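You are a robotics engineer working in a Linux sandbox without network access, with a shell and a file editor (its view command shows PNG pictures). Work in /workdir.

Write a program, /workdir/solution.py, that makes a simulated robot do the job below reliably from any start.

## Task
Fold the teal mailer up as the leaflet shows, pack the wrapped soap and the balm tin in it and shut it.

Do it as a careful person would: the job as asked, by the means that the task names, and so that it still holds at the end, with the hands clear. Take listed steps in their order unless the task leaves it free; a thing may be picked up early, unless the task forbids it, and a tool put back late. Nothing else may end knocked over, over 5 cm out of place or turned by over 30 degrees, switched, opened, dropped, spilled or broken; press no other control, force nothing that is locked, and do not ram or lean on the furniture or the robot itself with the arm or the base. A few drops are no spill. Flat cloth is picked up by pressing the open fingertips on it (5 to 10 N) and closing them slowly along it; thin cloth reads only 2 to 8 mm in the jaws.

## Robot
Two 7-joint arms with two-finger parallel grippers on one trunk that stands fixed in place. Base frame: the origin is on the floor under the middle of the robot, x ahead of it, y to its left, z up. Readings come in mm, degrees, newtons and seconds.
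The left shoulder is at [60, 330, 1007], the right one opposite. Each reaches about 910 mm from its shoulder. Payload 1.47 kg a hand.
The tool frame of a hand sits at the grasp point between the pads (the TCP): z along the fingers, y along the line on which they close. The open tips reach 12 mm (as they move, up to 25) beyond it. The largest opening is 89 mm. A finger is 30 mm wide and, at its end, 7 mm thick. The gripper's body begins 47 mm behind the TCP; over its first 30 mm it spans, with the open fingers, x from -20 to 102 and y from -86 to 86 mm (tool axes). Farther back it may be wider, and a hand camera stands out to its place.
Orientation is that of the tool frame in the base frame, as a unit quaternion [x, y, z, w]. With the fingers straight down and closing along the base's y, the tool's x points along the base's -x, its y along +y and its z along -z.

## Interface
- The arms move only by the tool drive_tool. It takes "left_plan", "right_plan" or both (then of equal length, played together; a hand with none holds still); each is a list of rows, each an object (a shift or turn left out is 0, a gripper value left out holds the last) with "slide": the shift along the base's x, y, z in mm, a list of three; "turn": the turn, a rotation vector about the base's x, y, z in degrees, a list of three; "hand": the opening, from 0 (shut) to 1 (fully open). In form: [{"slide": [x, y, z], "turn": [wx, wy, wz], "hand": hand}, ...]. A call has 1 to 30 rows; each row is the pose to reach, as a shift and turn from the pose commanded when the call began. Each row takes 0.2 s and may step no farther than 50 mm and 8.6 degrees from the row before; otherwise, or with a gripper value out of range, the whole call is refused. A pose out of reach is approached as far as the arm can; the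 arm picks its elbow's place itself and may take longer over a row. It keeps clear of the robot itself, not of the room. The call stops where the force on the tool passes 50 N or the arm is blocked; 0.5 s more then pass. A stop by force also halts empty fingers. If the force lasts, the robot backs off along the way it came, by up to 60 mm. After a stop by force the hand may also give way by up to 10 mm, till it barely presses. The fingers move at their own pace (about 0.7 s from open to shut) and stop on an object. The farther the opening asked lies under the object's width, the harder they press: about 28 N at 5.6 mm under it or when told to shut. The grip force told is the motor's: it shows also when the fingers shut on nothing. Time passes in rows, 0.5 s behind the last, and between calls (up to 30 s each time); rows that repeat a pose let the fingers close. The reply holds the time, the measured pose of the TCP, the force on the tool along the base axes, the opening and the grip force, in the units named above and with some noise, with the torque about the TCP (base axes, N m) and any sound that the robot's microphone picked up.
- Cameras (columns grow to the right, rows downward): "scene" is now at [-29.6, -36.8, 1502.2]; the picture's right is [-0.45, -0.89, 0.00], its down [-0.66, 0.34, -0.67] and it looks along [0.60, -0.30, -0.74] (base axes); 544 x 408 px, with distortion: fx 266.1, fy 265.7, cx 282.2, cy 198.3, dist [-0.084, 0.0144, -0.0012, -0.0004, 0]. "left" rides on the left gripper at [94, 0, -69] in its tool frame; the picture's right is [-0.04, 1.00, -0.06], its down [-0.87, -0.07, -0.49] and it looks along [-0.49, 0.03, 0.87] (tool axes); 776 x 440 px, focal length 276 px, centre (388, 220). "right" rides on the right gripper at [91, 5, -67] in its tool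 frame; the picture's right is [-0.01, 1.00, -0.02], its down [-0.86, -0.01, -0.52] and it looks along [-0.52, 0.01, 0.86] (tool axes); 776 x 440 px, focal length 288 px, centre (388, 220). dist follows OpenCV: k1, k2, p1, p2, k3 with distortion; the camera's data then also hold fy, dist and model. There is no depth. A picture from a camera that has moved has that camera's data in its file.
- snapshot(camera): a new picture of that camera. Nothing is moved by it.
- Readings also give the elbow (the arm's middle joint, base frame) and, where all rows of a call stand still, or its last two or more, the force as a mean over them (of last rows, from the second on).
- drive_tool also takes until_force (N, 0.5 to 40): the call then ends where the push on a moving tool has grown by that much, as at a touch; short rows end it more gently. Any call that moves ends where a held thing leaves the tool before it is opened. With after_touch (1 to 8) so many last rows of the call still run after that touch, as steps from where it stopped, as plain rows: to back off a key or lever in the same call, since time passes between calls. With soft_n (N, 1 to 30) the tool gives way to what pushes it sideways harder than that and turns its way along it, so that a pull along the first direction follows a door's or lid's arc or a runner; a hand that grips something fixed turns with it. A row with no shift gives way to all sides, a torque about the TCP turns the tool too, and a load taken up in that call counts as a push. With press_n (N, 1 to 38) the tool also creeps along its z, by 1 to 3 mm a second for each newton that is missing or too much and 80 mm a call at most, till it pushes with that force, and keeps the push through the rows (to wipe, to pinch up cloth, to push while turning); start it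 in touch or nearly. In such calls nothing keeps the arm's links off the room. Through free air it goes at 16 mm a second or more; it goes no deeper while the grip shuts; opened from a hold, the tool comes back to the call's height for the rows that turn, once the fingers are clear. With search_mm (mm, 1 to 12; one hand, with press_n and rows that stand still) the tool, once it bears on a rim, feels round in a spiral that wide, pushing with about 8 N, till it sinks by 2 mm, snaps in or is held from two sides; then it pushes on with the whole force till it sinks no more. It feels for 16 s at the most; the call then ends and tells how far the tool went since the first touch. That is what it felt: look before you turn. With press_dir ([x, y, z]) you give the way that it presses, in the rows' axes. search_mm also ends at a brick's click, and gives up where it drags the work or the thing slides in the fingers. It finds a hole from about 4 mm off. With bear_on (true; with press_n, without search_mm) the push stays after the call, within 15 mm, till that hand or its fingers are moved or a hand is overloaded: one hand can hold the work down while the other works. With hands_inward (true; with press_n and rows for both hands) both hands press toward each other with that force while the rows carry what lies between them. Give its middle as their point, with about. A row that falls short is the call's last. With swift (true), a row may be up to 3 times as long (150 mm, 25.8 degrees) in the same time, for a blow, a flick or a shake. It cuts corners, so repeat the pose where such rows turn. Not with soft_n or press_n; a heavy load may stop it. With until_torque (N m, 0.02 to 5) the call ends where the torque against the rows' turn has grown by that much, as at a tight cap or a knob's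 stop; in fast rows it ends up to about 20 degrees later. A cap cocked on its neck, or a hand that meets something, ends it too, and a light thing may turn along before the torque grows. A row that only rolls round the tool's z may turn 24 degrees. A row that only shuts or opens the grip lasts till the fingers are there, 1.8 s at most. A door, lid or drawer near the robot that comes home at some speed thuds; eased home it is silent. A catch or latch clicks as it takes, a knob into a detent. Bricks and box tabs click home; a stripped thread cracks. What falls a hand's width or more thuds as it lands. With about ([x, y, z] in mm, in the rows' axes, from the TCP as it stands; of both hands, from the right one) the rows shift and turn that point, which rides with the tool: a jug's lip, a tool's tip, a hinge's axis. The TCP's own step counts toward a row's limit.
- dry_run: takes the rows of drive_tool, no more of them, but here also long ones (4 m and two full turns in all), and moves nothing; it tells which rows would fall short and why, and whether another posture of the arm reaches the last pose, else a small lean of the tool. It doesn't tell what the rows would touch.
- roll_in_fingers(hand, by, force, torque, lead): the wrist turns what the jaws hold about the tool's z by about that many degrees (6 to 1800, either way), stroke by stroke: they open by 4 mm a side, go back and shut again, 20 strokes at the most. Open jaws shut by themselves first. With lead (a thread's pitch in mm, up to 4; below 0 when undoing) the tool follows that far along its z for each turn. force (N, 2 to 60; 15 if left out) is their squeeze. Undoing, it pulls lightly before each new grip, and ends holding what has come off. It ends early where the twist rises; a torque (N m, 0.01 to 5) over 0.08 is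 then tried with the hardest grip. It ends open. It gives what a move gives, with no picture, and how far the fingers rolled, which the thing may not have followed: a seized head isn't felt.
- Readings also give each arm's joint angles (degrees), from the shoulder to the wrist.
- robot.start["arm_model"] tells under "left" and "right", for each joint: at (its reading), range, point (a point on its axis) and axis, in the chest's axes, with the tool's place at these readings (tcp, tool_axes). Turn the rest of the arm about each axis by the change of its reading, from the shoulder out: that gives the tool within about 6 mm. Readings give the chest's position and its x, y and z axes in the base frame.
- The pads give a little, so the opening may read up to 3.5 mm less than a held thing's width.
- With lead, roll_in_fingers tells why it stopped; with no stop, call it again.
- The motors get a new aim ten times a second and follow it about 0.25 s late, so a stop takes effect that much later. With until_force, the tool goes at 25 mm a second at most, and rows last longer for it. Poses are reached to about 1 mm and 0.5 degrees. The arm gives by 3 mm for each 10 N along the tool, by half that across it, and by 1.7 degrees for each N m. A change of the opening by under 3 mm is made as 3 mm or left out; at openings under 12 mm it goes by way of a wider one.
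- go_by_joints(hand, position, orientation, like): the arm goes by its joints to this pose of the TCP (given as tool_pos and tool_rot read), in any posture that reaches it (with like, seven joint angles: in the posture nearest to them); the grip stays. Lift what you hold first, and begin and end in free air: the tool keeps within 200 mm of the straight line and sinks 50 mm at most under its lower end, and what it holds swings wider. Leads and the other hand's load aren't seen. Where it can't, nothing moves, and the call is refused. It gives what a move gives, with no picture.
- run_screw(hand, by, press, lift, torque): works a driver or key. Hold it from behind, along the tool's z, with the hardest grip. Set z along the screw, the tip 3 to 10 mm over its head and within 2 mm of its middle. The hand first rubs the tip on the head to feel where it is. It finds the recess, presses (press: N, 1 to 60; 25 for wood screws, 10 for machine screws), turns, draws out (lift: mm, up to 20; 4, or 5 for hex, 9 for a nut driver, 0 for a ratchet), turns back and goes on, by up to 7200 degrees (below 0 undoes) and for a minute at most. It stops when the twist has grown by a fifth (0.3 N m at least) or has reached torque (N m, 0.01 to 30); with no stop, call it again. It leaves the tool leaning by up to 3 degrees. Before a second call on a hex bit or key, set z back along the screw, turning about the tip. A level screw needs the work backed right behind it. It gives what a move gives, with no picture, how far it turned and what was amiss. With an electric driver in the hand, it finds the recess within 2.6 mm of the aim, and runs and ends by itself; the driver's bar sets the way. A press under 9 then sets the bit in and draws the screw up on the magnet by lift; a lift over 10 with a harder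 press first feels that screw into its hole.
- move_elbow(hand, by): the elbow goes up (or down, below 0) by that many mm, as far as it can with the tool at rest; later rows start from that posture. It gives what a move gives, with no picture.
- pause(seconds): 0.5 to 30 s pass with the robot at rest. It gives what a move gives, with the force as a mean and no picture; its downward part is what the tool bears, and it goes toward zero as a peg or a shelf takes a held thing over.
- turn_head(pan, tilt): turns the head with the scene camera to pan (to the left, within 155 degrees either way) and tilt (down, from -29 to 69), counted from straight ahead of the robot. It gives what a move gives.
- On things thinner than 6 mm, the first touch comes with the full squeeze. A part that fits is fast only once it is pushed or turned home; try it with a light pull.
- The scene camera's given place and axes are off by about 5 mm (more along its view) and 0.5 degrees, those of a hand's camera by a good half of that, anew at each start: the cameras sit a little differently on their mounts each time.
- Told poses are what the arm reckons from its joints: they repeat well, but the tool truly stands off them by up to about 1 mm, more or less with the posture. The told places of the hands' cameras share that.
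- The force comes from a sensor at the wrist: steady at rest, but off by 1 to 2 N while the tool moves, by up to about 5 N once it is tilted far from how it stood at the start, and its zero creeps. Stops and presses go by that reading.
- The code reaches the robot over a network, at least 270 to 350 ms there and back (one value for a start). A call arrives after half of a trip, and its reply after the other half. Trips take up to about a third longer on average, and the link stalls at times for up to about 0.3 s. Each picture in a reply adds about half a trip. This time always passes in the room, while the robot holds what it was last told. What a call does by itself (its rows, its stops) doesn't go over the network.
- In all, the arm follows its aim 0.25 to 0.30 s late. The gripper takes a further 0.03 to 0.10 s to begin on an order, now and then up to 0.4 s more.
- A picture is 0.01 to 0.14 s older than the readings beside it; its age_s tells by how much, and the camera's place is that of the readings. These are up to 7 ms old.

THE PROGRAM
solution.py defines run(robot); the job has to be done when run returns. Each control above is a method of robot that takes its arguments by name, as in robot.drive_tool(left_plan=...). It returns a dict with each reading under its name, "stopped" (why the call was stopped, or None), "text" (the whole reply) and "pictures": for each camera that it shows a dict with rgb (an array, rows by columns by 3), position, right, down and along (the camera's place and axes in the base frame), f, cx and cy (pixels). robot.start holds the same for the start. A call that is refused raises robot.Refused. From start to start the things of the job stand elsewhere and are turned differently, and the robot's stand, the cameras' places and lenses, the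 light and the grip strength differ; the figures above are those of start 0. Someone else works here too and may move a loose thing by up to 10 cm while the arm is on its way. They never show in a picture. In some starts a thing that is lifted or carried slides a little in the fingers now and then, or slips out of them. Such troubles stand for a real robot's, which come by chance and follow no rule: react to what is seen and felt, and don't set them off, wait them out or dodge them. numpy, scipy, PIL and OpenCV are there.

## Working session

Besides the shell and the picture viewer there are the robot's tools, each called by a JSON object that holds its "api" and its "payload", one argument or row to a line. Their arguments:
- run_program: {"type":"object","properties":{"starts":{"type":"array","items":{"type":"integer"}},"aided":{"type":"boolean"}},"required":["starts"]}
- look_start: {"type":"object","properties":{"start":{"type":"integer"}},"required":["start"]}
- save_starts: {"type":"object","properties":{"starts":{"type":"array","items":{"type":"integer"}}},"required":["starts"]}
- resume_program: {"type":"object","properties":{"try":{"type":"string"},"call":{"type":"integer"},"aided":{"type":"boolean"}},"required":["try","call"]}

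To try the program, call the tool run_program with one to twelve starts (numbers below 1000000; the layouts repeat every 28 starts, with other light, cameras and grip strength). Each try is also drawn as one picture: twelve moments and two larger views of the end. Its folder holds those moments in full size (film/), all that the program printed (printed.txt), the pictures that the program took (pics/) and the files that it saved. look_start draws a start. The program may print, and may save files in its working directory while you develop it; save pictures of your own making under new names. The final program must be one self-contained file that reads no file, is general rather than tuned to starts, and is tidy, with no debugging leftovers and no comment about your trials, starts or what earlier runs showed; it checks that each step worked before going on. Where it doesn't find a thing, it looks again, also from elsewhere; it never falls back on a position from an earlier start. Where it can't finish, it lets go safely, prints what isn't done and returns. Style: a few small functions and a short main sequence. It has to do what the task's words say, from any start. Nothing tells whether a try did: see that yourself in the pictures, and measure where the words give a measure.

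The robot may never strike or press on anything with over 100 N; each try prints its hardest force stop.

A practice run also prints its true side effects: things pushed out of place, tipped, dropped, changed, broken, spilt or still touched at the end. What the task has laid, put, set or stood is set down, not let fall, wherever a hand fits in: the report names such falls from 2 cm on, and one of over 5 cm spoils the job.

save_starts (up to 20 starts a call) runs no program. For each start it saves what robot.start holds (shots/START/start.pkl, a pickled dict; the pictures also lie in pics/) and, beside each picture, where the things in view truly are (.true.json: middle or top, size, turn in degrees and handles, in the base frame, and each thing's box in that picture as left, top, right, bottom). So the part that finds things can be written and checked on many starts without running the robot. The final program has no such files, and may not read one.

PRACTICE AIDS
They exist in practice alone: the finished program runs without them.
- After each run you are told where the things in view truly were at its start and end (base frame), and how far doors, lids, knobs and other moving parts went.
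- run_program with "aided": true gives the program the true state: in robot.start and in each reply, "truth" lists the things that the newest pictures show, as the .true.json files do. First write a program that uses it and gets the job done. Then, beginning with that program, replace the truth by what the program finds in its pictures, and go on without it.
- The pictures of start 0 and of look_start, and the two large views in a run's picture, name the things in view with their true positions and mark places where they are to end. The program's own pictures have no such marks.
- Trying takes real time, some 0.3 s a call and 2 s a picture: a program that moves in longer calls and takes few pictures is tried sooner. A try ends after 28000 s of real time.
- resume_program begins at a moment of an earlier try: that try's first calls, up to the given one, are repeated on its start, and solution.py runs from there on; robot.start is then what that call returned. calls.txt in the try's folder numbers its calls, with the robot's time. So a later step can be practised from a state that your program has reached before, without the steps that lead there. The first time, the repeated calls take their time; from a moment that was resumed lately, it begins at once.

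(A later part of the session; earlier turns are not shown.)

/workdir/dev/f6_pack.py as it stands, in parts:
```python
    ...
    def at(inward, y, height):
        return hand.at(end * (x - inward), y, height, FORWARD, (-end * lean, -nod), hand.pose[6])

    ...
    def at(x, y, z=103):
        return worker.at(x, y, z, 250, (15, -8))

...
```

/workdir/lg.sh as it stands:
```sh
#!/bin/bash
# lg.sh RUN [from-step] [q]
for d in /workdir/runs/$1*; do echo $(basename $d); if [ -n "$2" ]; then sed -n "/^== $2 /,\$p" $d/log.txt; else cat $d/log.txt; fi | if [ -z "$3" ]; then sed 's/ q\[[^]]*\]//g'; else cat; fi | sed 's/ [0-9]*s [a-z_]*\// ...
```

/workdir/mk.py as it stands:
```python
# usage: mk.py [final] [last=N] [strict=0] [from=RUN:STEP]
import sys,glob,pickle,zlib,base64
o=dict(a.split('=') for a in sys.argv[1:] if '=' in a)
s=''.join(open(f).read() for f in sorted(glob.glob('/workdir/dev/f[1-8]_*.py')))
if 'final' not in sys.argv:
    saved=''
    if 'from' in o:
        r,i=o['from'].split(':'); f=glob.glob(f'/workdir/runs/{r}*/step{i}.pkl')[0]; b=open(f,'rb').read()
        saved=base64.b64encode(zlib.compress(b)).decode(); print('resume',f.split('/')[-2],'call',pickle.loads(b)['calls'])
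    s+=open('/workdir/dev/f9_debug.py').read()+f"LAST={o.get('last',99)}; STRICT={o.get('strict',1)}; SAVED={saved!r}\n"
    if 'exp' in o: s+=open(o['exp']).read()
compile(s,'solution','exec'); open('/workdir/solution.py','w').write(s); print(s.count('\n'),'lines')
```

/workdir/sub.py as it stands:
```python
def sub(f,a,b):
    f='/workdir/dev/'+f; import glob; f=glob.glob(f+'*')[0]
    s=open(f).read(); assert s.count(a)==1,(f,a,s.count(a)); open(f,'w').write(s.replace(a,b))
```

```bash
cd /workdir && ./lg.sh 077 13 | head -16; sed -n '338,356p' runs/077_start19/calls.txt | cut -c1-150; sed -n '338,356p' runs/079_start19/calls.txt | cut -c1-150
```

```text
077_start19
== 13 pack the balm tin call 330
  look336 [517.4,-208.5,736.0,-108.7]  c0.07 | bw=89 D[-1,-2,-1] -0
#344 come_down:1251 r[278.7,226.4,73.5] F[-0.6,-0.8,-1.2] o73  D[-1,-2,-1] -0
#346 come_down:1251 r[277.6,226.2,25.8] F[-0.6,-0.5,-1.3] o73  D[-1,-2,-1] -0
#347 pick_up:1273 r[277.5,226.6,4.7] F[-0.4,-0.9,-0.8] o73  D[-1,-2,-1] -0
#348 grip:639 r[277.6,226.8,5.5] F[-0.5,-0.6,-1.7] o58  D[-1,-2,-1] -0
#352 set_down:1290 r[25.6,-0.5,77.0] F[-0.9,-0.7,-2.0] o58  D[-1,-2,-1] -0
#353 set_down:1292 r[38.9,3.7,26.0] F[-0.6,-0.7,-2.1] o58  D[-1,-2,-1] -0
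#354 touch:644 r[38.8,3.7,13.6] F[-0.2,-1.1,0.7] o58  D[-1,-2,-1] -0
#355 grip:639 r[37.4,3.8,12.3] F[-1.4,-1.0,2.6] o65  D[-1,-1,-1] -0
#356 set_down:1300 r[25.6,-10.3,99.6] F[-0.5,-0.7,-1.7] o65  D[-1,-1,-1] -0
== 14 fold the right wing call 359
  look363 [517.3,-208.0,736.0,-108.8]  c0.06 |  D[-1,-1,-1] -0
#370 hold_wall:914 l[88.7,-33.4,41.8] F[0.0,0.4,-0.1] o30  D[-1,-1,-1] -0
#371 grip:639 l[88.7,-33.2,41.6] F[0.8,-0.2,0.0] o10  D[1,-1,-1] -0
338 819.5 s snapshot
339 820.1 s snapshot
340 823.2 s drive_tool
341 825.9 s go_by_joints
342 829.4 s drive_tool
343 829.7 s snapshot
344 831.8 s drive_tool
345 832.1 s snapshot
346 834.0 s drive_tool
347 836.4 s drive_tool
348 838.1 s drive_tool
349 840.2 s drive_tool
350 843.6 s drive_tool
351 846.2 s go_by_joints
352 849.3 s drive_tool
353 852.7 s drive_tool
354 856.4 s drive_tool
355 858.0 s drive_tool
356 860.3 s drive_tool
338 819.5 s snapshot
339 820.1 s snapshot
340 823.2 s drive_tool
341 825.9 s go_by_joints
342 829.4 s drive_tool
343 829.7 s snapshot
344 831.8 s drive_tool
345 832.1 s snapshot
346 834.0 s drive_tool
347 836.4 s drive_tool
348 838.1 s drive_tool
349 840.2 s drive_tool
350 843.6 s drive_tool
351 846.2 s go_by_joints
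352 849.3 s drive_tool
353 852.7 s drive_tool
354 856.4 s drive_tool
355 858.0 s drive_tool
356 860.3 s drive_tool
```

View /workdir/runs/079_start19/film.png

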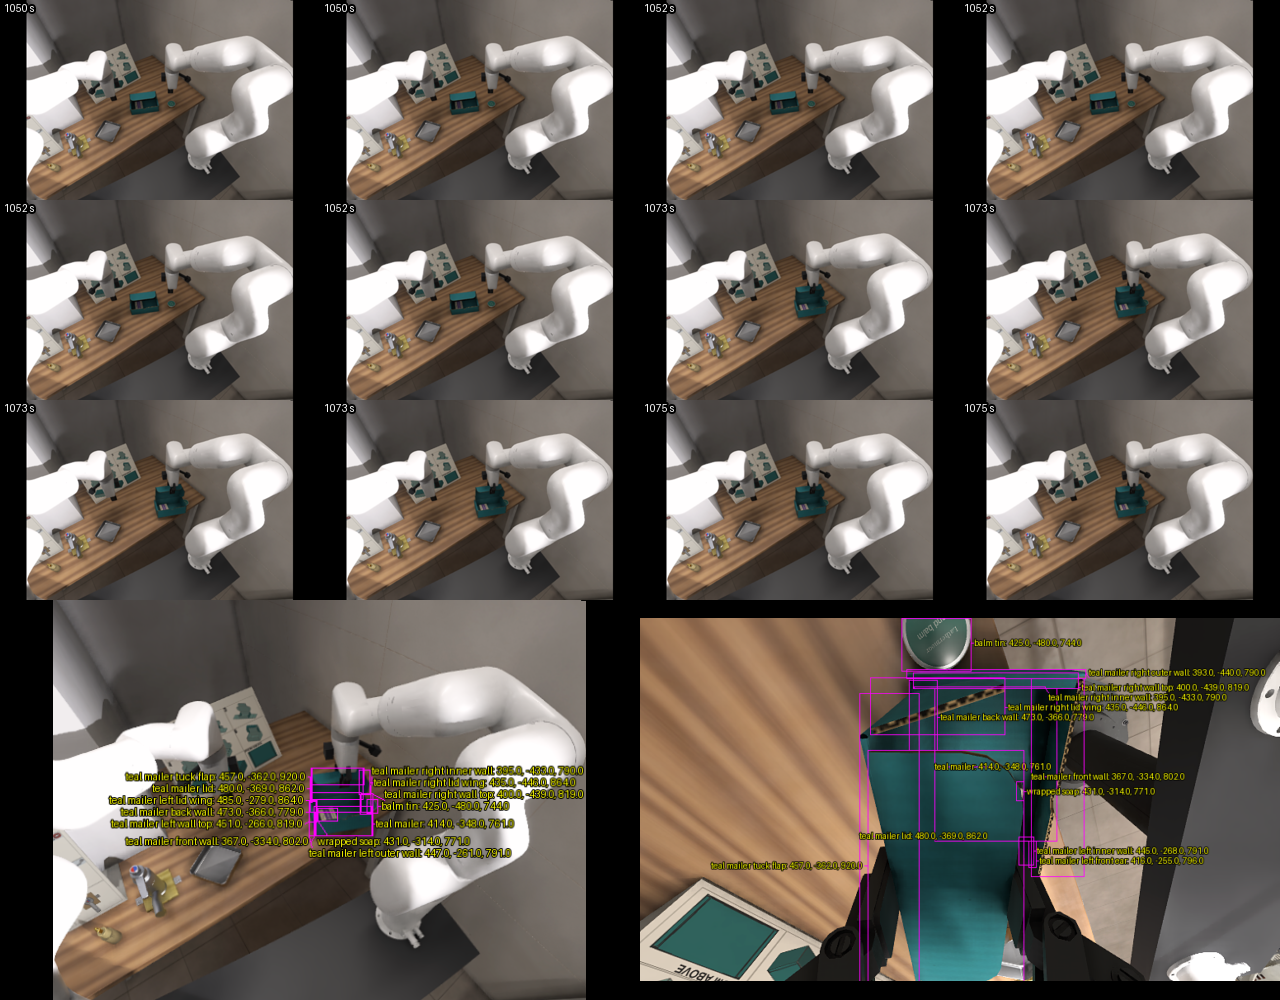

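```bash
cd /workdir && python3 - <<'E'
from sub import sub
sub('f6',"np.linspace(start, 76, 20)","np.linspace(start, 85, 22)")
sub('f6',"""(38, 25, 12)))
    return cell.mailer['lid'] > 30""","""(45, 28, 12)))
    return cell.mailer['lid'] > 37""")
sub('f6',"at(15, -64, 150))","at(11, -72, 178))")
E
python3 mk.py strict=0
```

```text
1577 lines
```

{"api": "run_program", "payload": {
  "starts": [2,3,13,15,17,24],
  "aided": true
}}

```text
start 2: the program ran to its end; ended at 1196 s after 515 calls; force stops 0; side effects: none; picture: runs/080_start2/film.png
truly, at the start (base frame, mm): teal mailer middle [552.0, -203.0, 749.0], turned -92.0 degrees; wrapped soap middle [588.0, -474.0, 757.0], turned 12.0 degrees; teal mailer inside top [556.0, -203.0, 750.0], turned -92.0 degrees; balm tin middle [713.0, -414.0, 756.0], turned 142.0 degrees; teal mailer left front ear middle [472.0, -84.0, 749.0], turned to -0.0 degrees (shut 90.0, open 0.0); teal mailer left inner wall middle [560.0, -15.0, 749.0], turned to 0.0 degrees (shut 90.0, open 0.0); scrap tin middle [441.0, 123.0, 762.0], turned -29.0 degrees; teal mailer left wall top middle [559.0, -47.0, 749.0], turned to 0.0 degrees (shut 90.0, open 0.0); teal mailer left outer wall middle [557.0, -80.0, 749.0], turned to -0.0 degrees (shut 90.0, open 0.0); teal mailer right front ear middle [462.0, -314.0, 749.0], turned to -0.0 degrees (shut 90.0, open 0.0); teal mailer right inner wall middle [544.0, -391.0, 749.0], turned to 0.0 degrees (shut 90.0, open 0.0); teal mailer front wall middle [466.0, -199.0, 749.0], turned to 0.0 degrees (shut 90.0, open 0.0); teal mailer left back ear middle [641.0, -92.0, 749.0], turned to 0.0 degrees (shut 90.0, open 0.0); teal mailer right wall top middle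 [545.0, -359.0, 749.0], turned to 0.0 degrees (shut 90.0, open 0.0); knurled top nut middle [396.0, 332.0, 884.0], turned -75.0 degrees; teal mailer right outer wall middle [547.0, -326.0, 749.0], turned to -0.0 degrees (shut 90.0, open 0.0)
truly, at the end (base frame, mm): teal mailer right wall top middle [516.0, -263.0, 808.0], turned to 89.6 degrees (shut 90.0, open 0.0); teal mailer left wall top middle [556.0, -87.0, 808.0], turned to 89.4 degrees (shut 90.0, open 0.0); teal mailer right outer wall middle [516.0, -266.0, 779.0], turned to 89.5 degrees (shut 90.0, open 0.0); teal mailer right lid wing middle [519.0, -256.0, 784.0], turned to 89.0 degrees (shut 90.0, open 0.0); teal mailer left outer wall middle [557.0, -84.0, 779.0], turned to 89.5 degrees (shut 90.0, open 0.0); teal mailer left lid wing middle [555.0, -95.0, 784.0], turned to 89.0 degrees (shut 90.0, open 0.0); teal mailer left inner wall middle [555.0, -91.0, 779.0], turned to 89.9 degrees (shut 90.0, open 0.0); teal mailer lid middle [537.0, -175.0, 805.0], turned to 91.5 degrees (shut 90.0, open 0.0); teal mailer front wall middle [481.0, -163.0, 778.0], turned to 89.5 degrees (shut 90.0, open 0.0); scrap tin middle [441.0, 123.0, 762.0], turned -29.0 degrees; teal mailer back wall middle [591.0, -187.0, 778.0], turned to 90.9 degrees (shut 90.0, open 0.0); knurled top nut middle [396.0, 332.0, 884.0], turned -75.0 degrees; chrome handle middle [365.0, 324.0, 867.0], turned -75.0 degrees; chrome dome middle [396.0, 332.0, 841.0], turned -75.0 degrees; leaflet middle [909.0, -46.0, 880.0], turned -67.0 degrees
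truly, parts that move: teal mailer left front ear turns from 90 (shut) to 0 (open) degrees: -0 at the start, -5.4 to 132.3 on the way, 89.5 at the end; teal mailer left inner wall turns from 90 (shut) to 0 (open) degrees: 0 at the start, -0.9 to 108.8 on the way, 89.9 at the end; teal mailer left wall top turns from 90 (shut) to 0 (open) degrees: 0 at the start, -0.3 to 98.5 on the way, 89.4 at the end; teal mailer left outer wall turns from 90 (shut) to 0 (open) degrees: -0 at the start, -0 to 91.2 on the way, 89.5 at the end; teal mailer right front ear turns from 90 (shut) to 0 (open) degrees: -0 at the start, -5.4 to 134.4 on the way, 89.5 at the end; teal mailer right inner wall turns from 90 (shut) to 0 (open) degrees: 0 at the start, 0 to 107.3 on the way, 89.7 at the end; teal mailer front wall turns from 90 (shut) to 0 (open) degrees: 0 at the start, 0 to 137.4 on the way, 89.5 at the end; teal mailer left back ear turns from 90 (shut) to 0 (open) degrees: 0 at the start, -5.3 to 127.1 on the way, 89.5 at the end
  !#23 slide_stroke/rise:647 stopped in row 3 (right hand): the held thing left the tool; the commanded pose is now the measured one
  !#37 slide_stroke/rise:647 stopped in row 3 (right hand): the held thing left the tool; the commanded pose is now the measured one
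CHECK FAILED 8 raise the left outer wall #186 bw=74 fw=79 lbe=74 lfe=76 low=25 lwt=8 rbe=90 rfe=90 D[0,0,-3] -0
END ALL #515 bw=91 fw=90 lbe=90 lfe=90 liw=90 llw=89 low=90 lwt=89 l=92 rbe=90 rfe=90 riw=90 rlw=89 row=90 rwt=90 tf=88 D[1,0,-1] -0

start 3: the program ran to its end; ended at 1130 s after 491 calls; force stops 0; side effects: none; picture: runs/080_start3/film.png
truly, at the start (base frame, mm): teal mailer middle [540.0, 92.0, 737.0], turned -59.0 degrees; wrapped soap middle [655.0, -165.0, 745.0], turned -114.0 degrees; teal mailer inside top [544.0, 94.0, 738.0], turned -59.0 degrees; balm tin middle [850.0, -34.0, 744.0], turned 33.0 degrees; teal mailer left front ear middle [409.0, 147.0, 737.0], turned to -0.0 degrees (shut 90.0, open 0.0); teal mailer left outer wall middle [477.0, 197.0, 737.0], turned to -0.0 degrees (shut 90.0, open 0.0); teal mailer left wall top middle [460.0, 225.0, 737.0], turned to 0.0 degrees (shut 90.0, open 0.0); teal mailer left inner wall middle [443.0, 253.0, 737.0], turned to 0.0 degrees (shut 90.0, open 0.0); teal mailer front wall middle [467.0, 48.0, 737.0], turned to -0.0 degrees (shut 90.0, open 0.0); teal mailer left back ear middle [554.0, 234.0, 737.0], turned to 0.0 degrees (shut 90.0, open 0.0); teal mailer back wall middle [614.0, 136.0, 737.0], turned to -0.0 degrees (shut 90.0, open 0.0); teal mailer right front ear middle [527.0, -50.0, 737.0], turned to -0.0 degrees (shut 90.0, open 0.0); teal mailer left lid wing middle [634.0, 269.0, 737.0], turned to 0.0 degrees (shut 90.0, open 0.0); teal mailer right outer wall middle [604.0, -13.0, 737.0], turned to -0.0 degrees (shut 90.0, open 0.0); scrap tin middle [422.0, 423.0, 749.0], turned -60.0 degrees; teal mailer lid middle [686.0, 180.0, 737.0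], turned to -0.0 degrees (shut 90.0, open 0.0)
truly, at the end (base frame, mm): teal mailer left wall top middle [563.0, 180.0, 796.0], turned to 87.8 degrees (shut 90.0, open 0.0); teal mailer right wall top middle [588.0, 1.0, 796.0], turned to 89.1 degrees (shut 90.0, open 0.0); teal mailer left outer wall middle [563.0, 183.0, 767.0], turned to 89.5 degrees (shut 90.0, open 0.0); teal mailer left lid wing middle [565.0, 172.0, 772.0], turned to 89.0 degrees (shut 90.0, open 0.0); teal mailer right outer wall middle [588.0, -2.0, 767.0], turned to 89.5 degrees (shut 90.0, open 0.0); teal mailer right lid wing middle [587.0, 9.0, 772.0], turned to 89.0 degrees (shut 90.0, open 0.0); teal mailer lid middle [576.0, 90.0, 793.0], turned to 91.5 degrees (shut 90.0, open 0.0); teal mailer front wall middle [519.0, 82.0, 766.0], turned to 89.5 degrees (shut 90.0, open 0.0); teal mailer back wall middle [631.0, 98.0, 766.0], turned to 90.9 degrees (shut 90.0, open 0.0); scrap tin middle [422.0, 423.0, 749.0], turned -60.0 degrees; knurled top nut middle [341.0, 587.0, 872.0], turned -60.0 degrees; chrome handle middle [313.0, 571.0, 855.0], turned -60.0 degrees; chrome dome middle [341.0, 587.0, 829.0], turned -60.0 degrees; leaflet middle [913.0, 349.0, 868.0], turned -56.0 degrees
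truly, parts that move: teal mailer left front ear turns from 90 (shut) to 0 (open) degrees: -0 at the start, -5.7 to 135.8 on the way, 89.5 at the end; teal mailer left outer wall turns from 90 (shut) to 0 (open) degrees: -0 at the start, -1.3 to 91.4 on the way, 89.5 at the end; teal mailer left wall top turns from 90 (shut) to 0 (open) degrees: 0 at the start, 0 to 98.4 on the way, 87.8 at the end; teal mailer left inner wall turns from 90 (shut) to 0 (open) degrees: 0 at the start, 0 to 108.6 on the way, 91.5 at the end; teal mailer front wall turns from 90 (shut) to 0 (open) degrees: -0 at the start, -0 to 137.6 on the way, 89.5 at the end; teal mailer left back ear turns from 90 (shut) to 0 (open) degrees: 0 at the start, -5.4 to 134.5 on the way, 89.5 at the end; teal mailer back wall turns from 90 (shut) to 0 (open) degrees: -0 at the start, -0 to 91.3 on the way, 90.9 at the end; teal mailer right front ear turns from 90 (shut) to 0 (open) degrees: -0 at the start, -5.7 to 134.6 on the way, 89.5 at the end
  !#23 slide_stroke/rise:647 stopped in row 3 (left hand): the held thing left the tool; the commanded pose is now the measured one
  !#80 raise_back/swing:969 stopped in row 17 (left hand): the held thing left the tool; the commanded pose is now the measured one
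  !#347 set_down/rise:647 stopped in row 5 (right hand): the held thing left the tool; the commanded pose is now the measured one
13 pack: stopped in row 5 (right hand): the held thing left the tool; the commanded pose is now the measured one
  !#475 checked/tuck_in:1415 stopped in row 27 (left hand): the held thing left the tool; the commanded pose is now the measured one
END ALL #491 bw=91 fw=90 lbe=90 lfe=90 liw=92 llw=89 low=90 lwt=88 l=92 rbe=90 rfe=90 riw=90 rlw=89 row=90 rwt=89 tf=88 D[0,0,0] 0

start 13: the program ran to its end; ended at 493 s after 214 calls; force stops 0; side effects: none; picture: runs/080_start13/film.png
truly, at the start (base frame, mm): teal mailer middle [489.0, -284.0, 735.0], turned 19.0 degrees; wrapped soap middle [454.0, -496.0, 743.0], turned -10.0 degrees; teal mailer inside top [488.0, -280.0, 736.0], turned 19.0 degrees; balm tin middle [591.0, -544.0, 742.0], turned -35.0 degrees; teal mailer tuck flap middle [409.0, -46.0, 735.0], turned to -0.0 degrees (shut 90.0, open 0.0); scrap tin middle [381.0, 55.0, 747.0], turned -86.0 degrees; teal mailer right lid wing middle [533.0, -89.0, 735.0], turned to 0.0 degrees (shut 90.0, open 0.0); teal mailer lid middle [435.0, -122.0, 735.0], turned to -0.0 degrees (shut 90.0, open 0.0); knurled top nut middle [425.0, 255.0, 870.0], turned -90.0 degrees; chrome handle middle [392.0, 255.0, 853.0], turned -90.0 degrees; teal mailer right back ear middle [571.0, -167.0, 735.0], turned to 0.0 degrees (shut 90.0, open 0.0); teal mailer back wall middle [462.0, -202.0, 735.0], turned to -0.0 degrees (shut 90.0, open 0.0); teal mailer left lid wing middle [336.0, -155.0, 735.0], turned to 0.0 degrees (shut 90.0, open 0.0); chrome dome middle [425.0, 255.0, 826.0], turned -90.0 degrees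; teal mailer left front ear middle [407.0, -401.0, 735.0], turned to -0.0 degrees (shut 90.0, open 0.0); teal mailer left back ear middle [353.0, -240.0, 735.0], turned to 0.0 degrees (shut 90.0, open 0.0)
truly, at the end (base frame, mm): teal mailer middle [462.0, -183.0, 735.0], turned -116.0 degrees; wrapped soap middle [454.0, -500.0, 743.0], turned -6.0 degrees; teal mailer inside top [466.0, -185.0, 736.0], turned -116.0 degrees; balm tin middle [591.0, -544.0, 742.0], turned -35.0 degrees; teal mailer left lid wing middle [578.0, -123.0, 847.0], turned to 0.0 degrees (shut 90.0, open 0.0); teal mailer right lid wing middle [488.0, -310.0, 847.0], turned to 1.5 degrees (shut 90.0, open 0.0); teal mailer left front ear middle [457.0, -53.0, 762.0], turned to -0.8 degrees (shut 90.0, open 0.0); teal mailer right front ear middle [358.0, -260.0, 762.0], turned to -0.8 degrees (shut 90.0, open 0.0); teal mailer left inner wall middle [543.0, -13.0, 735.0], turned to 0.0 degrees (shut 90.0, open 0.0); teal mailer left wall top middle [529.0, -43.0, 735.0], turned to -0.0 degrees (shut 90.0, open 0.0); teal mailer right inner wall middle [381.0, -353.0, 735.0], turned to -0.0 degrees (shut 90.0, open 0.0); teal mailer right wall top middle [395.0, -324.0, 735.0], turned to 0.0 degrees (shut 90.0, open 0.0); teal mailer left back ear middle [568.0, -107.0, 762.0], turned to -0.9 degrees (shut 90.0, open 0.0); teal mailer right back ear middle [469.0, -314.0, 762.0], turned to -0.9 degrees (shut 90.0, open 0.0); teal mailer left outer wall middle [515.0, -72.0, 735.0], turned to 0.0 degrees (shut 90.0, open 0.0); teal mailer right outer wall middle [409.0, -294.0, 735.0], turned to 0.0 degrees (shut 90.0, open 0.0)
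truly, parts that move: teal mailer tuck flap turns from 90 (shut) to 0 (open) degrees: -0 at the start, -0 to -0 on the way, 0 at the end; teal mailer right lid wing turns from 90 (shut) to 0 (open) degrees: 0 at the start, -1.4 to 14.1 on the way, 1.5 at the end; teal mailer lid turns from 90 (shut) to 0 (open) degrees: -0 at the start, -0.1 to 14.2 on the way, 10.5 at the end; teal mailer right back ear turns from 90 (shut) to 0 (open) degrees: 0 at the start, -5.3 to 0.1 on the way, -0.9 at the end; teal mailer back wall turns from 90 (shut) to 0 (open) degrees: -0 at the start, -0 to 82.9 on the way, 79.7 at the end; teal mailer left lid wing turns from 90 (shut) to 0 (open) degrees: 0 at the start, 0 to 0 on the way, 0 at the end; teal mailer left front ear turns from 90 (shut) to 0 (open) degrees: -0 at the start, -7.9 to -0 on the way, -0.8 at the end; teal mailer left back ear turns from 90 (shut) to 0 (open) degrees: 0 at the start, -5.3 to 0 on the way, -0.9 at the end
  !#23 slide_stroke/rise:647 stopped in row 3 (right hand): the held thing left the tool; the commanded pose is now the measured one
  !#51 slide_stroke/rise:647 stopped in row 3 (left hand): the held thing left the tool; the commanded pose is now the measured one
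  !#79 slide_stroke/rise:647 stopped in row 3 (left hand): the held thing left the tool; the commanded pose is now the measured one
  !#93 slide_stroke/rise:647 stopped in row 3 (left hand): the held thing left the tool; the commanded pose is now the measured one
  !#180 fold_ears/fold_ear:1052 the right forearm leant on something,up to 39 N | stopped in row 10 (right hand): the arm was blocked (forearm on something outside); the commanded pose is now the measu
6 fold_ears: stopped in row 10 (right hand): the arm was blocked (forearm on something outside); the commanded pose is now the measured one
  !#195 fold_ears/fold_ear:1052 the right forearm leant on something,up to 36 N | stopped in row 10 (right hand): the arm was blocked (forearm on something outside); the commanded pose is now the measu
6 fold_ears: stopped in row 10 (right hand): the arm was blocked (forearm on something outside); the commanded pose is now the measured one
  !#210 fold_ears/fold_ear:1052 the right forearm leant on something,up to 55 N | stopped in row 10 (right hand): the arm was blocked (forearm on something outside); the commanded pose is now the measu
6 fold_ears: stopped in row 10 (right hand): the arm was blocked (forearm on something outside); the commanded pose is now the measured one
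  !#211 travel/rise:647 the right forearm leant on something,up to 36 N
END 6 #214 bw=80 fw=82 l=10 D[-1,-1,1] -1

start 15: the program ran to its end; ended at 1089 s after 507 calls; force stops 0; side effects: none; picture: runs/080_start15/film.png
truly, at the start (base frame, mm): teal mailer middle [439.0, -208.0, 744.0], turned -157.0 degrees; wrapped soap middle [281.0, -604.0, 752.0], turned -46.0 degrees; teal mailer inside top [440.0, -211.0, 745.0], turned -157.0 degrees; balm tin middle [309.0, -459.0, 751.0], turned 39.0 degrees; teal mailer left front ear middle [512.0, -85.0, 744.0], turned to -0.0 degrees (shut 90.0, open 0.0); teal mailer front wall middle [406.0, -128.0, 744.0], turned to 0.0 degrees (shut 90.0, open 0.0); scrap tin middle [449.0, 83.0, 756.0], turned -74.0 degrees; teal mailer left outer wall middle [552.0, -160.0, 744.0], turned to -0.0 degrees (shut 90.0, open 0.0); teal mailer left wall top middle [582.0, -148.0, 744.0], turned to 0.0 degrees (shut 90.0, open 0.0); teal mailer left inner wall middle [612.0, -135.0, 744.0], turned to 0.0 degrees (shut 90.0, open 0.0); knurled top nut middle [490.0, 230.0, 879.0], turned -99.0 degrees; chrome handle middle [458.0, 234.0, 862.0], turned -99.0 degrees; teal mailer right front ear middle [300.0, -174.0, 744.0], turned to -0.0 degrees (shut 90.0, open 0.0); chrome dome middle [490.0, 230.0, 836.0], turned -99.0 degrees; teal mailer right lid wing middle [409.0, -406.0, 744.0], turned to 0.0 degrees (shut 90.0, open 0.0); teal mailer right back ear middle [365.0, -330.0, 744.0], turned to 0.0 degrees (shut 90.0, open 0.0)
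truly, at the end (base frame, mm): teal mailer middle [532.0, -193.0, 744.0], turned -96.0 degrees; wrapped soap middle [541.0, -157.0, 755.0], turned -6.0 degrees; teal mailer inside top [536.0, -194.0, 745.0], turned -96.0 degrees; balm tin middle [534.0, -234.0, 754.0], turned 151.0 degrees; teal mailer right lid wing middle [577.0, -302.0, 858.0], turned to 1.3 degrees (shut 90.0, open 0.0); teal mailer left lid wing middle [601.0, -96.0, 858.0], turned to 0.0 degrees (shut 90.0, open 0.0); teal mailer left wall top middle [542.0, -104.0, 803.0], turned to 90.7 degrees (shut 90.0, open 0.0); teal mailer right wall top middle [522.0, -283.0, 803.0], turned to 90.1 degrees (shut 90.0, open 0.0); teal mailer left outer wall middle [542.0, -100.0, 773.0], turned to 89.5 degrees (shut 90.0, open 0.0); teal mailer left front ear middle [511.0, -100.0, 772.0], turned to 89.5 degrees (shut 90.0, open 0.0); teal mailer right outer wall middle [522.0, -286.0, 773.0], turned to 89.5 degrees (shut 90.0, open 0.0); teal mailer left inner wall middle [542.0, -107.0, 774.0], turned to 88.6 degrees (shut 90.0, open 0.0); teal mailer right inner wall middle [523.0, -279.0, 774.0], turned to 89.2 degrees (shut 90.0, open 0.0); teal mailer tuck flap middle [591.0, -200.0, 938.0], turned to 0.0 degrees (shut 90.0, open 0.0); teal mailer lid middle [589.0, -199.0, 858.0], turned to -1.1 degrees (shut 90.0, open 0.0); teal mailer front wall middle [476.0, -187.0, 773.0], turned to 89.5 degrees (shut 90.0, open 0.0)
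truly, parts that move: teal mailer left front ear turns from 90 (shut) to 0 (open) degrees: -0 at the start, -6 to 132.5 on the way, 89.5 at the end; teal mailer front wall turns from 90 (shut) to 0 (open) degrees: 0 at the start, 0 to 137.7 on the way, 89.5 at the end; teal mailer left outer wall turns from 90 (shut) to 0 (open) degrees: -0 at the start, -1.9 to 90.7 on the way, 89.5 at the end; teal mailer left wall top turns from 90 (shut) to 0 (open) degrees: 0 at the start, -0.7 to 98.8 on the way, 90.7 at the end; teal mailer left inner wall turns from 90 (shut) to 0 (open) degrees: 0 at the start, -0.5 to 108.8 on the way, 88.6 at the end; teal mailer right front ear turns from 90 (shut) to 0 (open) degrees: -0 at the start, -6 to 136.3 on the way, 89.5 at the end; teal mailer right lid wing turns from 90 (shut) to 0 (open) degrees: 0 at the start, -2 to 14.8 on the way, 1.3 at the end; teal mailer right back ear turns from 90 (shut) to 0 (open) degrees: 0 at the start, -5.5 to 136 on the way, 89.5 at the end
is now the measured one
  !#65 slide_stroke/rise:647 stopped in row 3 (left hand): the held thing left the tool; the commanded pose is now the measured one
  !#79 slide_stroke/rise:647 stopped in row 3 (left hand): the held thing left the tool; the commanded pose is now the measured one
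  !#93 slide_stroke/rise:647 stopped in row 3 (left hand): the held thing left the tool; the commanded pose is now the measured one
  !#107 slide_stroke/rise:647 stopped in row 3 (left hand): the held thing left the tool; the commanded pose is now the measured one
  !#386 pack/draw_out:1274 right hand out of reach,approached as far as the arm can: row 18 (row 18: the arm would meet the robot's body; short by 2.0 mm and 0.0 degrees)
  !#387 draw_out/rise:647 right hand out of reach,approached as far as the arm can: row 1 (row 1: the arm would meet the robot's body; short by 9.0 mm and 0.0 degrees)
  !#388 travel/rise:647 right hand out of reach,approached as far as the arm can: row 1 (row 1: the arm would meet the robot's body; short by 23.0 mm and 0.0 degrees)
  !#389 park/travel:655 right hand out of reach,approached as far as the arm can: row 2 (row 2: the arm would meet the robot's body; short by 17.0 mm and 2.0 degrees)
  !#463 checked/fold_wing:1347 the right forearm leant on something,up to 28 N | stopped in row 4 (right hand): the arm was blocked (forearm on something outside); the commanded pose is now the measur
14 fold_wing: stopped in row 4 (right hand): the arm was blocked (forearm on something outside); the commanded pose is now the measured one
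  !#483 checked/fold_wing:1347 the right forearm leant on something,up to 26 N | stopped in row 4 (right hand): the arm was blocked (forearm on something outside); the commanded pose is now the measur
14 fold_wing: stopped in row 4 (right hand): the arm was blocked (forearm on something outside); the commanded pose is now the measured one
  !#484 park/travel:655 the right forearm leant on something,up to 26 N
  !#503 checked/fold_wing:1347 the right forearm leant on something,up to 21 N | stopped in row 5 (right hand): the arm was blocked (forearm on something outside); the commanded pose is now the measur
14 fold_wing: stopped in row 5 (right hand): the arm was blocked (forearm on something outside); the commanded pose is now the measured one
  !#504 park/travel:655 the right forearm leant on something,up to 16 N
END 14 #507 bw=90 fw=90 lbe=90 lfe=90 liw=89 low=90 lwt=91 rbe=90 rfe=90 riw=89 row=90 rwt=90 D[-1,-2,0] 0

start 17: the program ran to its end; ended at 1161 s after 488 calls; force stops 0; side effects: none; picture: runs/080_start17/film.png
truly, at the start (base frame, mm): teal mailer middle [422.0, -265.0, 736.0], turned -107.0 degrees; wrapped soap middle [402.0, -581.0, 744.0], turned -55.0 degrees; teal mailer inside top [425.0, -266.0, 737.0], turned -107.0 degrees; balm tin middle [501.0, -508.0, 743.0], turned -176.0 degrees; teal mailer right front ear middle [307.0, -349.0, 736.0], turned to -0.0 degrees (shut 90.0, open 0.0); teal mailer left inner wall middle [478.0, -85.0, 736.0], turned to 0.0 degrees (shut 90.0, open 0.0); teal mailer right wall top middle [375.0, -414.0, 736.0], turned to 0.0 degrees (shut 90.0, open 0.0); teal mailer right outer wall middle [385.0, -382.0, 736.0], turned to -0.0 degrees (shut 90.0, open 0.0); teal mailer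 right inner wall middle [365.0, -444.0, 736.0], turned to 0.0 degrees (shut 90.0, open 0.0); teal mailer left wall top middle [468.0, -116.0, 736.0], turned to 0.0 degrees (shut 90.0, open 0.0); teal mailer left outer wall middle [458.0, -147.0, 736.0], turned to -0.0 degrees (shut 90.0, open 0.0); knurled top nut middle [518.0, 195.0, 871.0], turned -98.0 degrees; teal mailer left front ear middle [375.0, -130.0, 736.0], turned to -0.0 degrees (shut 90.0, open 0.0); chrome handle middle [486.0, 200.0, 854.0], turned -98.0 degrees; scrap tin middle [416.0, 69.0, 749.0], turned -48.0 degrees; teal mailer front wall middle [340.0, -239.0, 736.0], turned to 0.0 degrees (shut 90.0, open 0.0)
truly, at the end (base frame, mm): teal mailer right wall top middle [499.0, -280.0, 795.0], turned to 86.1 degrees (shut 90.0, open 0.0); teal mailer left wall top middle [557.0, -110.0, 795.0], turned to 88.7 degrees (shut 90.0, open 0.0); teal mailer right outer wall middle [498.0, -284.0, 766.0], turned to 89.5 degrees (shut 90.0, open 0.0); teal mailer right lid wing middle [502.0, -273.0, 771.0], turned to 89.0 degrees (shut 90.0, open 0.0); teal mailer left outer wall middle [558.0, -107.0, 766.0], turned to 89.5 degrees (shut 90.0, open 0.0); teal mailer left lid wing middle [555.0, -117.0, 771.0], turned to 89.0 degrees (shut 90.0, open 0.0); teal mailer left inner wall middle [556.0, -113.0, 766.0], turned to 90.6 degrees (shut 90.0, open 0.0); knurled top nut middle [518.0, 195.0, 871.0], turned -98.0 degrees; teal mailer lid middle [529.0, -195.0, 793.0], turned to 91.5 degrees (shut 90.0, open 0.0); chrome handle middle [486.0, 200.0, 854.0], turned -98.0 degrees; chrome dome middle [518.0, 195.0, 828.0], turned -98.0 degrees; teal mailer front wall middle [474.0, -177.0,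 765.0], turned to 89.4 degrees (shut 90.0, open 0.0); scrap tin middle [416.0, 69.0, 749.0], turned -48.0 degrees; teal mailer back wall middle [581.0, -213.0, 766.0], turned to 90.9 degrees (shut 90.0, open 0.0); worn cartridge middle [468.0, 353.0, 781.0], turned -58.0 degrees; leaflet middle [855.0, -414.0, 867.0], turned -99.0 degrees
truly, parts that move: teal mailer right front ear turns from 90 (shut) to 0 (open) degrees: -0 at the start, -8.4 to 135.8 on the way, 89.5 at the end; teal mailer left inner wall turns from 90 (shut) to 0 (open) degrees: 0 at the start, 0 to 108.7 on the way, 90.6 at the end; teal mailer right wall top turns from 90 (shut) to 0 (open) degrees: 0 at the start, 0 to 99.6 on the way, 86.1 at the end; teal mailer right outer wall turns from 90 (shut) to 0 (open) degrees: -0 at the start, -1 to 91.3 on the way, 89.5 at the end; teal mailer right inner wall turns from 90 (shut) to 0 (open) degrees: 0 at the start, 0 to 110.1 on the way, 93.2 at the end; teal mailer left wall top turns from 90 (shut) to 0 (open) degrees: 0 at the start, -0.3 to 99.3 on the way, 88.7 at the end; teal mailer left outer wall turns from 90 (shut) to 0 (open) degrees: -0 at the start, -0 to 93.2 on the way, 89.5 at the end; teal mailer left front ear turns from 90 (shut) to 0 (open) degrees: -0 at the start, -8.4 to 134.3 on the way, 89.5 at the end
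  !#23 slide_stroke/rise:647 stopped in row 3 (left hand): the held thing left the tool; the commanded pose is now the measured one
CHECK FAILED 10 lock the right inner wall #250 bw=90 fw=92 lbe=86 lfe=88 low=44 lwt=7 l=-5 rbe=90 rfe=90 riw=108 row=90 rwt=70 D[0,0,0] 1
END ALL #488 bw=91 fw=89 lbe=90 lfe=90 liw=91 llw=89 low=90 lwt=89 l=92 rbe=90 rfe=90 riw=93 rlw=89 row=90 rwt=86 tf=88 D[0,0,0] -0

start 24: the program ran to its end; ended at 1171 s after 525 calls; force stops 0; side effects: none; picture: runs/080_start24/film.png
truly, at the start (base frame, mm): teal mailer middle [581.0, -227.0, 743.0], turned -16.0 degrees; wrapped soap middle [601.0, -432.0, 751.0], turned -109.0 degrees; teal mailer inside top [582.0, -223.0, 745.0], turned -16.0 degrees; balm tin middle [719.0, -472.0, 752.0], turned -134.0 degrees; teal mailer left inner wall middle [400.0, -175.0, 743.0], turned to 0.0 degrees (shut 90.0, open 0.0); teal mailer left back ear middle [494.0, -114.0, 743.0], turned to 0.0 degrees (shut 90.0, open 0.0); teal mailer left wall top middle [431.0, -184.0, 743.0], turned to 0.0 degrees (shut 90.0, open 0.0); teal mailer left lid wing middle [528.0, -34.0, 743.0], turned to 0.0 degrees (shut 90.0, open 0.0); teal mailer left outer wall middle [462.0, -193.0, 743.0], turned to -0.0 degrees (shut 90.0, open 0.0); teal mailer left front ear middle [447.0, -276.0, 743.0], turned to -0.0 degrees (shut 90.0, open 0.0); scrap tin middle [460.0, 144.0, 756.0], turned -82.0 degrees; teal mailer back wall middle [604.0, -144.0, 743.0], turned to -0.0 degrees (shut 90.0, open 0.0); teal mailer front wall middle [557.0, -309.0, 743.0], turned to 0.0 degrees (shut 90.0, open 0.0); teal mailer lid middle [628.0, -63.0, 743.0], turned to -0.0 degrees (shut 90.0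, open 0.0); teal mailer tuck flap middle [650.0, 14.0, 743.0], turned to -0.0 degrees (shut 90.0, open 0.0); knurled top nut middle [435.0, 320.0, 879.0], turned -77.0 degrees
truly, at the end (base frame, mm): teal mailer right wall top middle [497.0, -217.0, 803.0], turned to 87.7 degrees (shut 90.0, open 0.0); teal mailer left wall top middle [535.0, -41.0, 802.0], turned to 91.4 degrees (shut 90.0, open 0.0); teal mailer right outer wall middle [496.0, -220.0, 773.0], turned to 89.5 degrees (shut 90.0, open 0.0); teal mailer left outer wall middle [536.0, -38.0, 773.0], turned to 89.5 degrees (shut 90.0, open 0.0); teal mailer right lid wing middle [499.0, -210.0, 778.0], turned to 89.0 degrees (shut 90.0, open 0.0); teal mailer left lid wing middle [534.0, -49.0, 779.0], turned to 89.0 degrees (shut 90.0, open 0.0); teal mailer right inner wall middle [498.0, -213.0, 774.0], turned to 91.6 degrees (shut 90.0, open 0.0); teal mailer left inner wall middle [535.0, -45.0, 773.0], turned to 87.9 degrees (shut 90.0, open 0.0); scrap tin middle [459.0, 152.0, 756.0], turned -80.0 degrees; teal mailer lid middle [517.0, -129.0, 800.0], turned to 91.5 degrees (shut 90.0, open 0.0); teal mailer front wall middle [461.0, -117.0, 773.0], turned to 89.4 degrees (shut 90.0, open 0.0); teal mailer tuck flap middle [464.0, -117.0, 772.0], turned to 88.1 degrees (shut 90.0, open 0.0); teal mailer back wall middle [571.0, -141.0, 773.0], turned to 90.9 degrees (shut 90.0, open 0.0); knurled top nut middle [435.0, 320.0, 879.0], turned -77.0 degrees; chrome handle middle [404.0, 313.0, 862.0], turned -77.0 degrees; chrome dome middle [435.0, 320.0, 835.0], turned -77.0 degrees
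truly, parts that move: teal mailer left inner wall turns from 90 (shut) to 0 (open) degrees: 0 at the start, -0.1 to 109 on the way, 87.9 at the end; teal mailer left back ear turns from 90 (shut) to 0 (open) degrees: 0 at the start, -5.1 to 128.1 on the way, 89.5 at the end; teal mailer left wall top turns from 90 (shut) to 0 (open) degrees: 0 at the start, -0.3 to 99.2 on the way, 91.4 at the end; teal mailer left lid wing turns from 90 (shut) to 0 (open) degrees: 0 at the start, 0 to 128.7 on the way, 89 at the end; teal mailer left outer wall turns from 90 (shut) to 0 (open) degrees: -0 at the start, -0 to 91 on the way, 89.5 at the end; teal mailer left front ear turns from 90 (shut) to 0 (open) degrees: -0 at the start, -3.6 to 135.2 on the way, 89.5 at the end; teal mailer back wall turns from 90 (shut) to 0 (open) degrees: -0 at the start, -0 to 91.3 on the way, 90.9 at the end; teal mailer front wall turns from 90 (shut) to 0 (open) degrees: 0 at the start, 0 to 136.4 on the way, 89.4 at the end
  !#51 slide_stroke/rise:647 stopped in row 3 (right hand): the held thing left the tool; the commanded pose is now the measured one
  !#65 slide_stroke/rise:647 stopped in row 3 (right hand): the held thing left the tool; the commanded pose is now the measured one
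  !#122 raise_back/swing:969 stopped in row 19 (right hand): the held thing left the tool; the commanded pose is now the measured one
12 pack: the wrapped soap is not between the fingers
END ALL #525 bw=91 fw=89 lbe=90 lfe=90 liw=88 llw=89 low=90 lwt=91 l=92 rbe=90 rfe=90 riw=92 rlw=89 row=90 rwt=88 tf=88 D[-1,0,0] 0
```

```bash
cd /workdir && ls && wc -l dev/f*.py
```

```text
dev
lg.sh
mk.py
mk.sh
mont.py
pics
pp.sh
runs
shots
solution.py
start0
sub.py
  147 dev/f1_card.py
  212 dev/f2_sight.py
  163 dev/f3_table.py
  243 dev/f4_arms.py
  407 dev/f5_fold.py
  261 dev/f6_pack.py
   54 dev/f7_run.py
   89 dev/f9_debug.py
 1576 total
```

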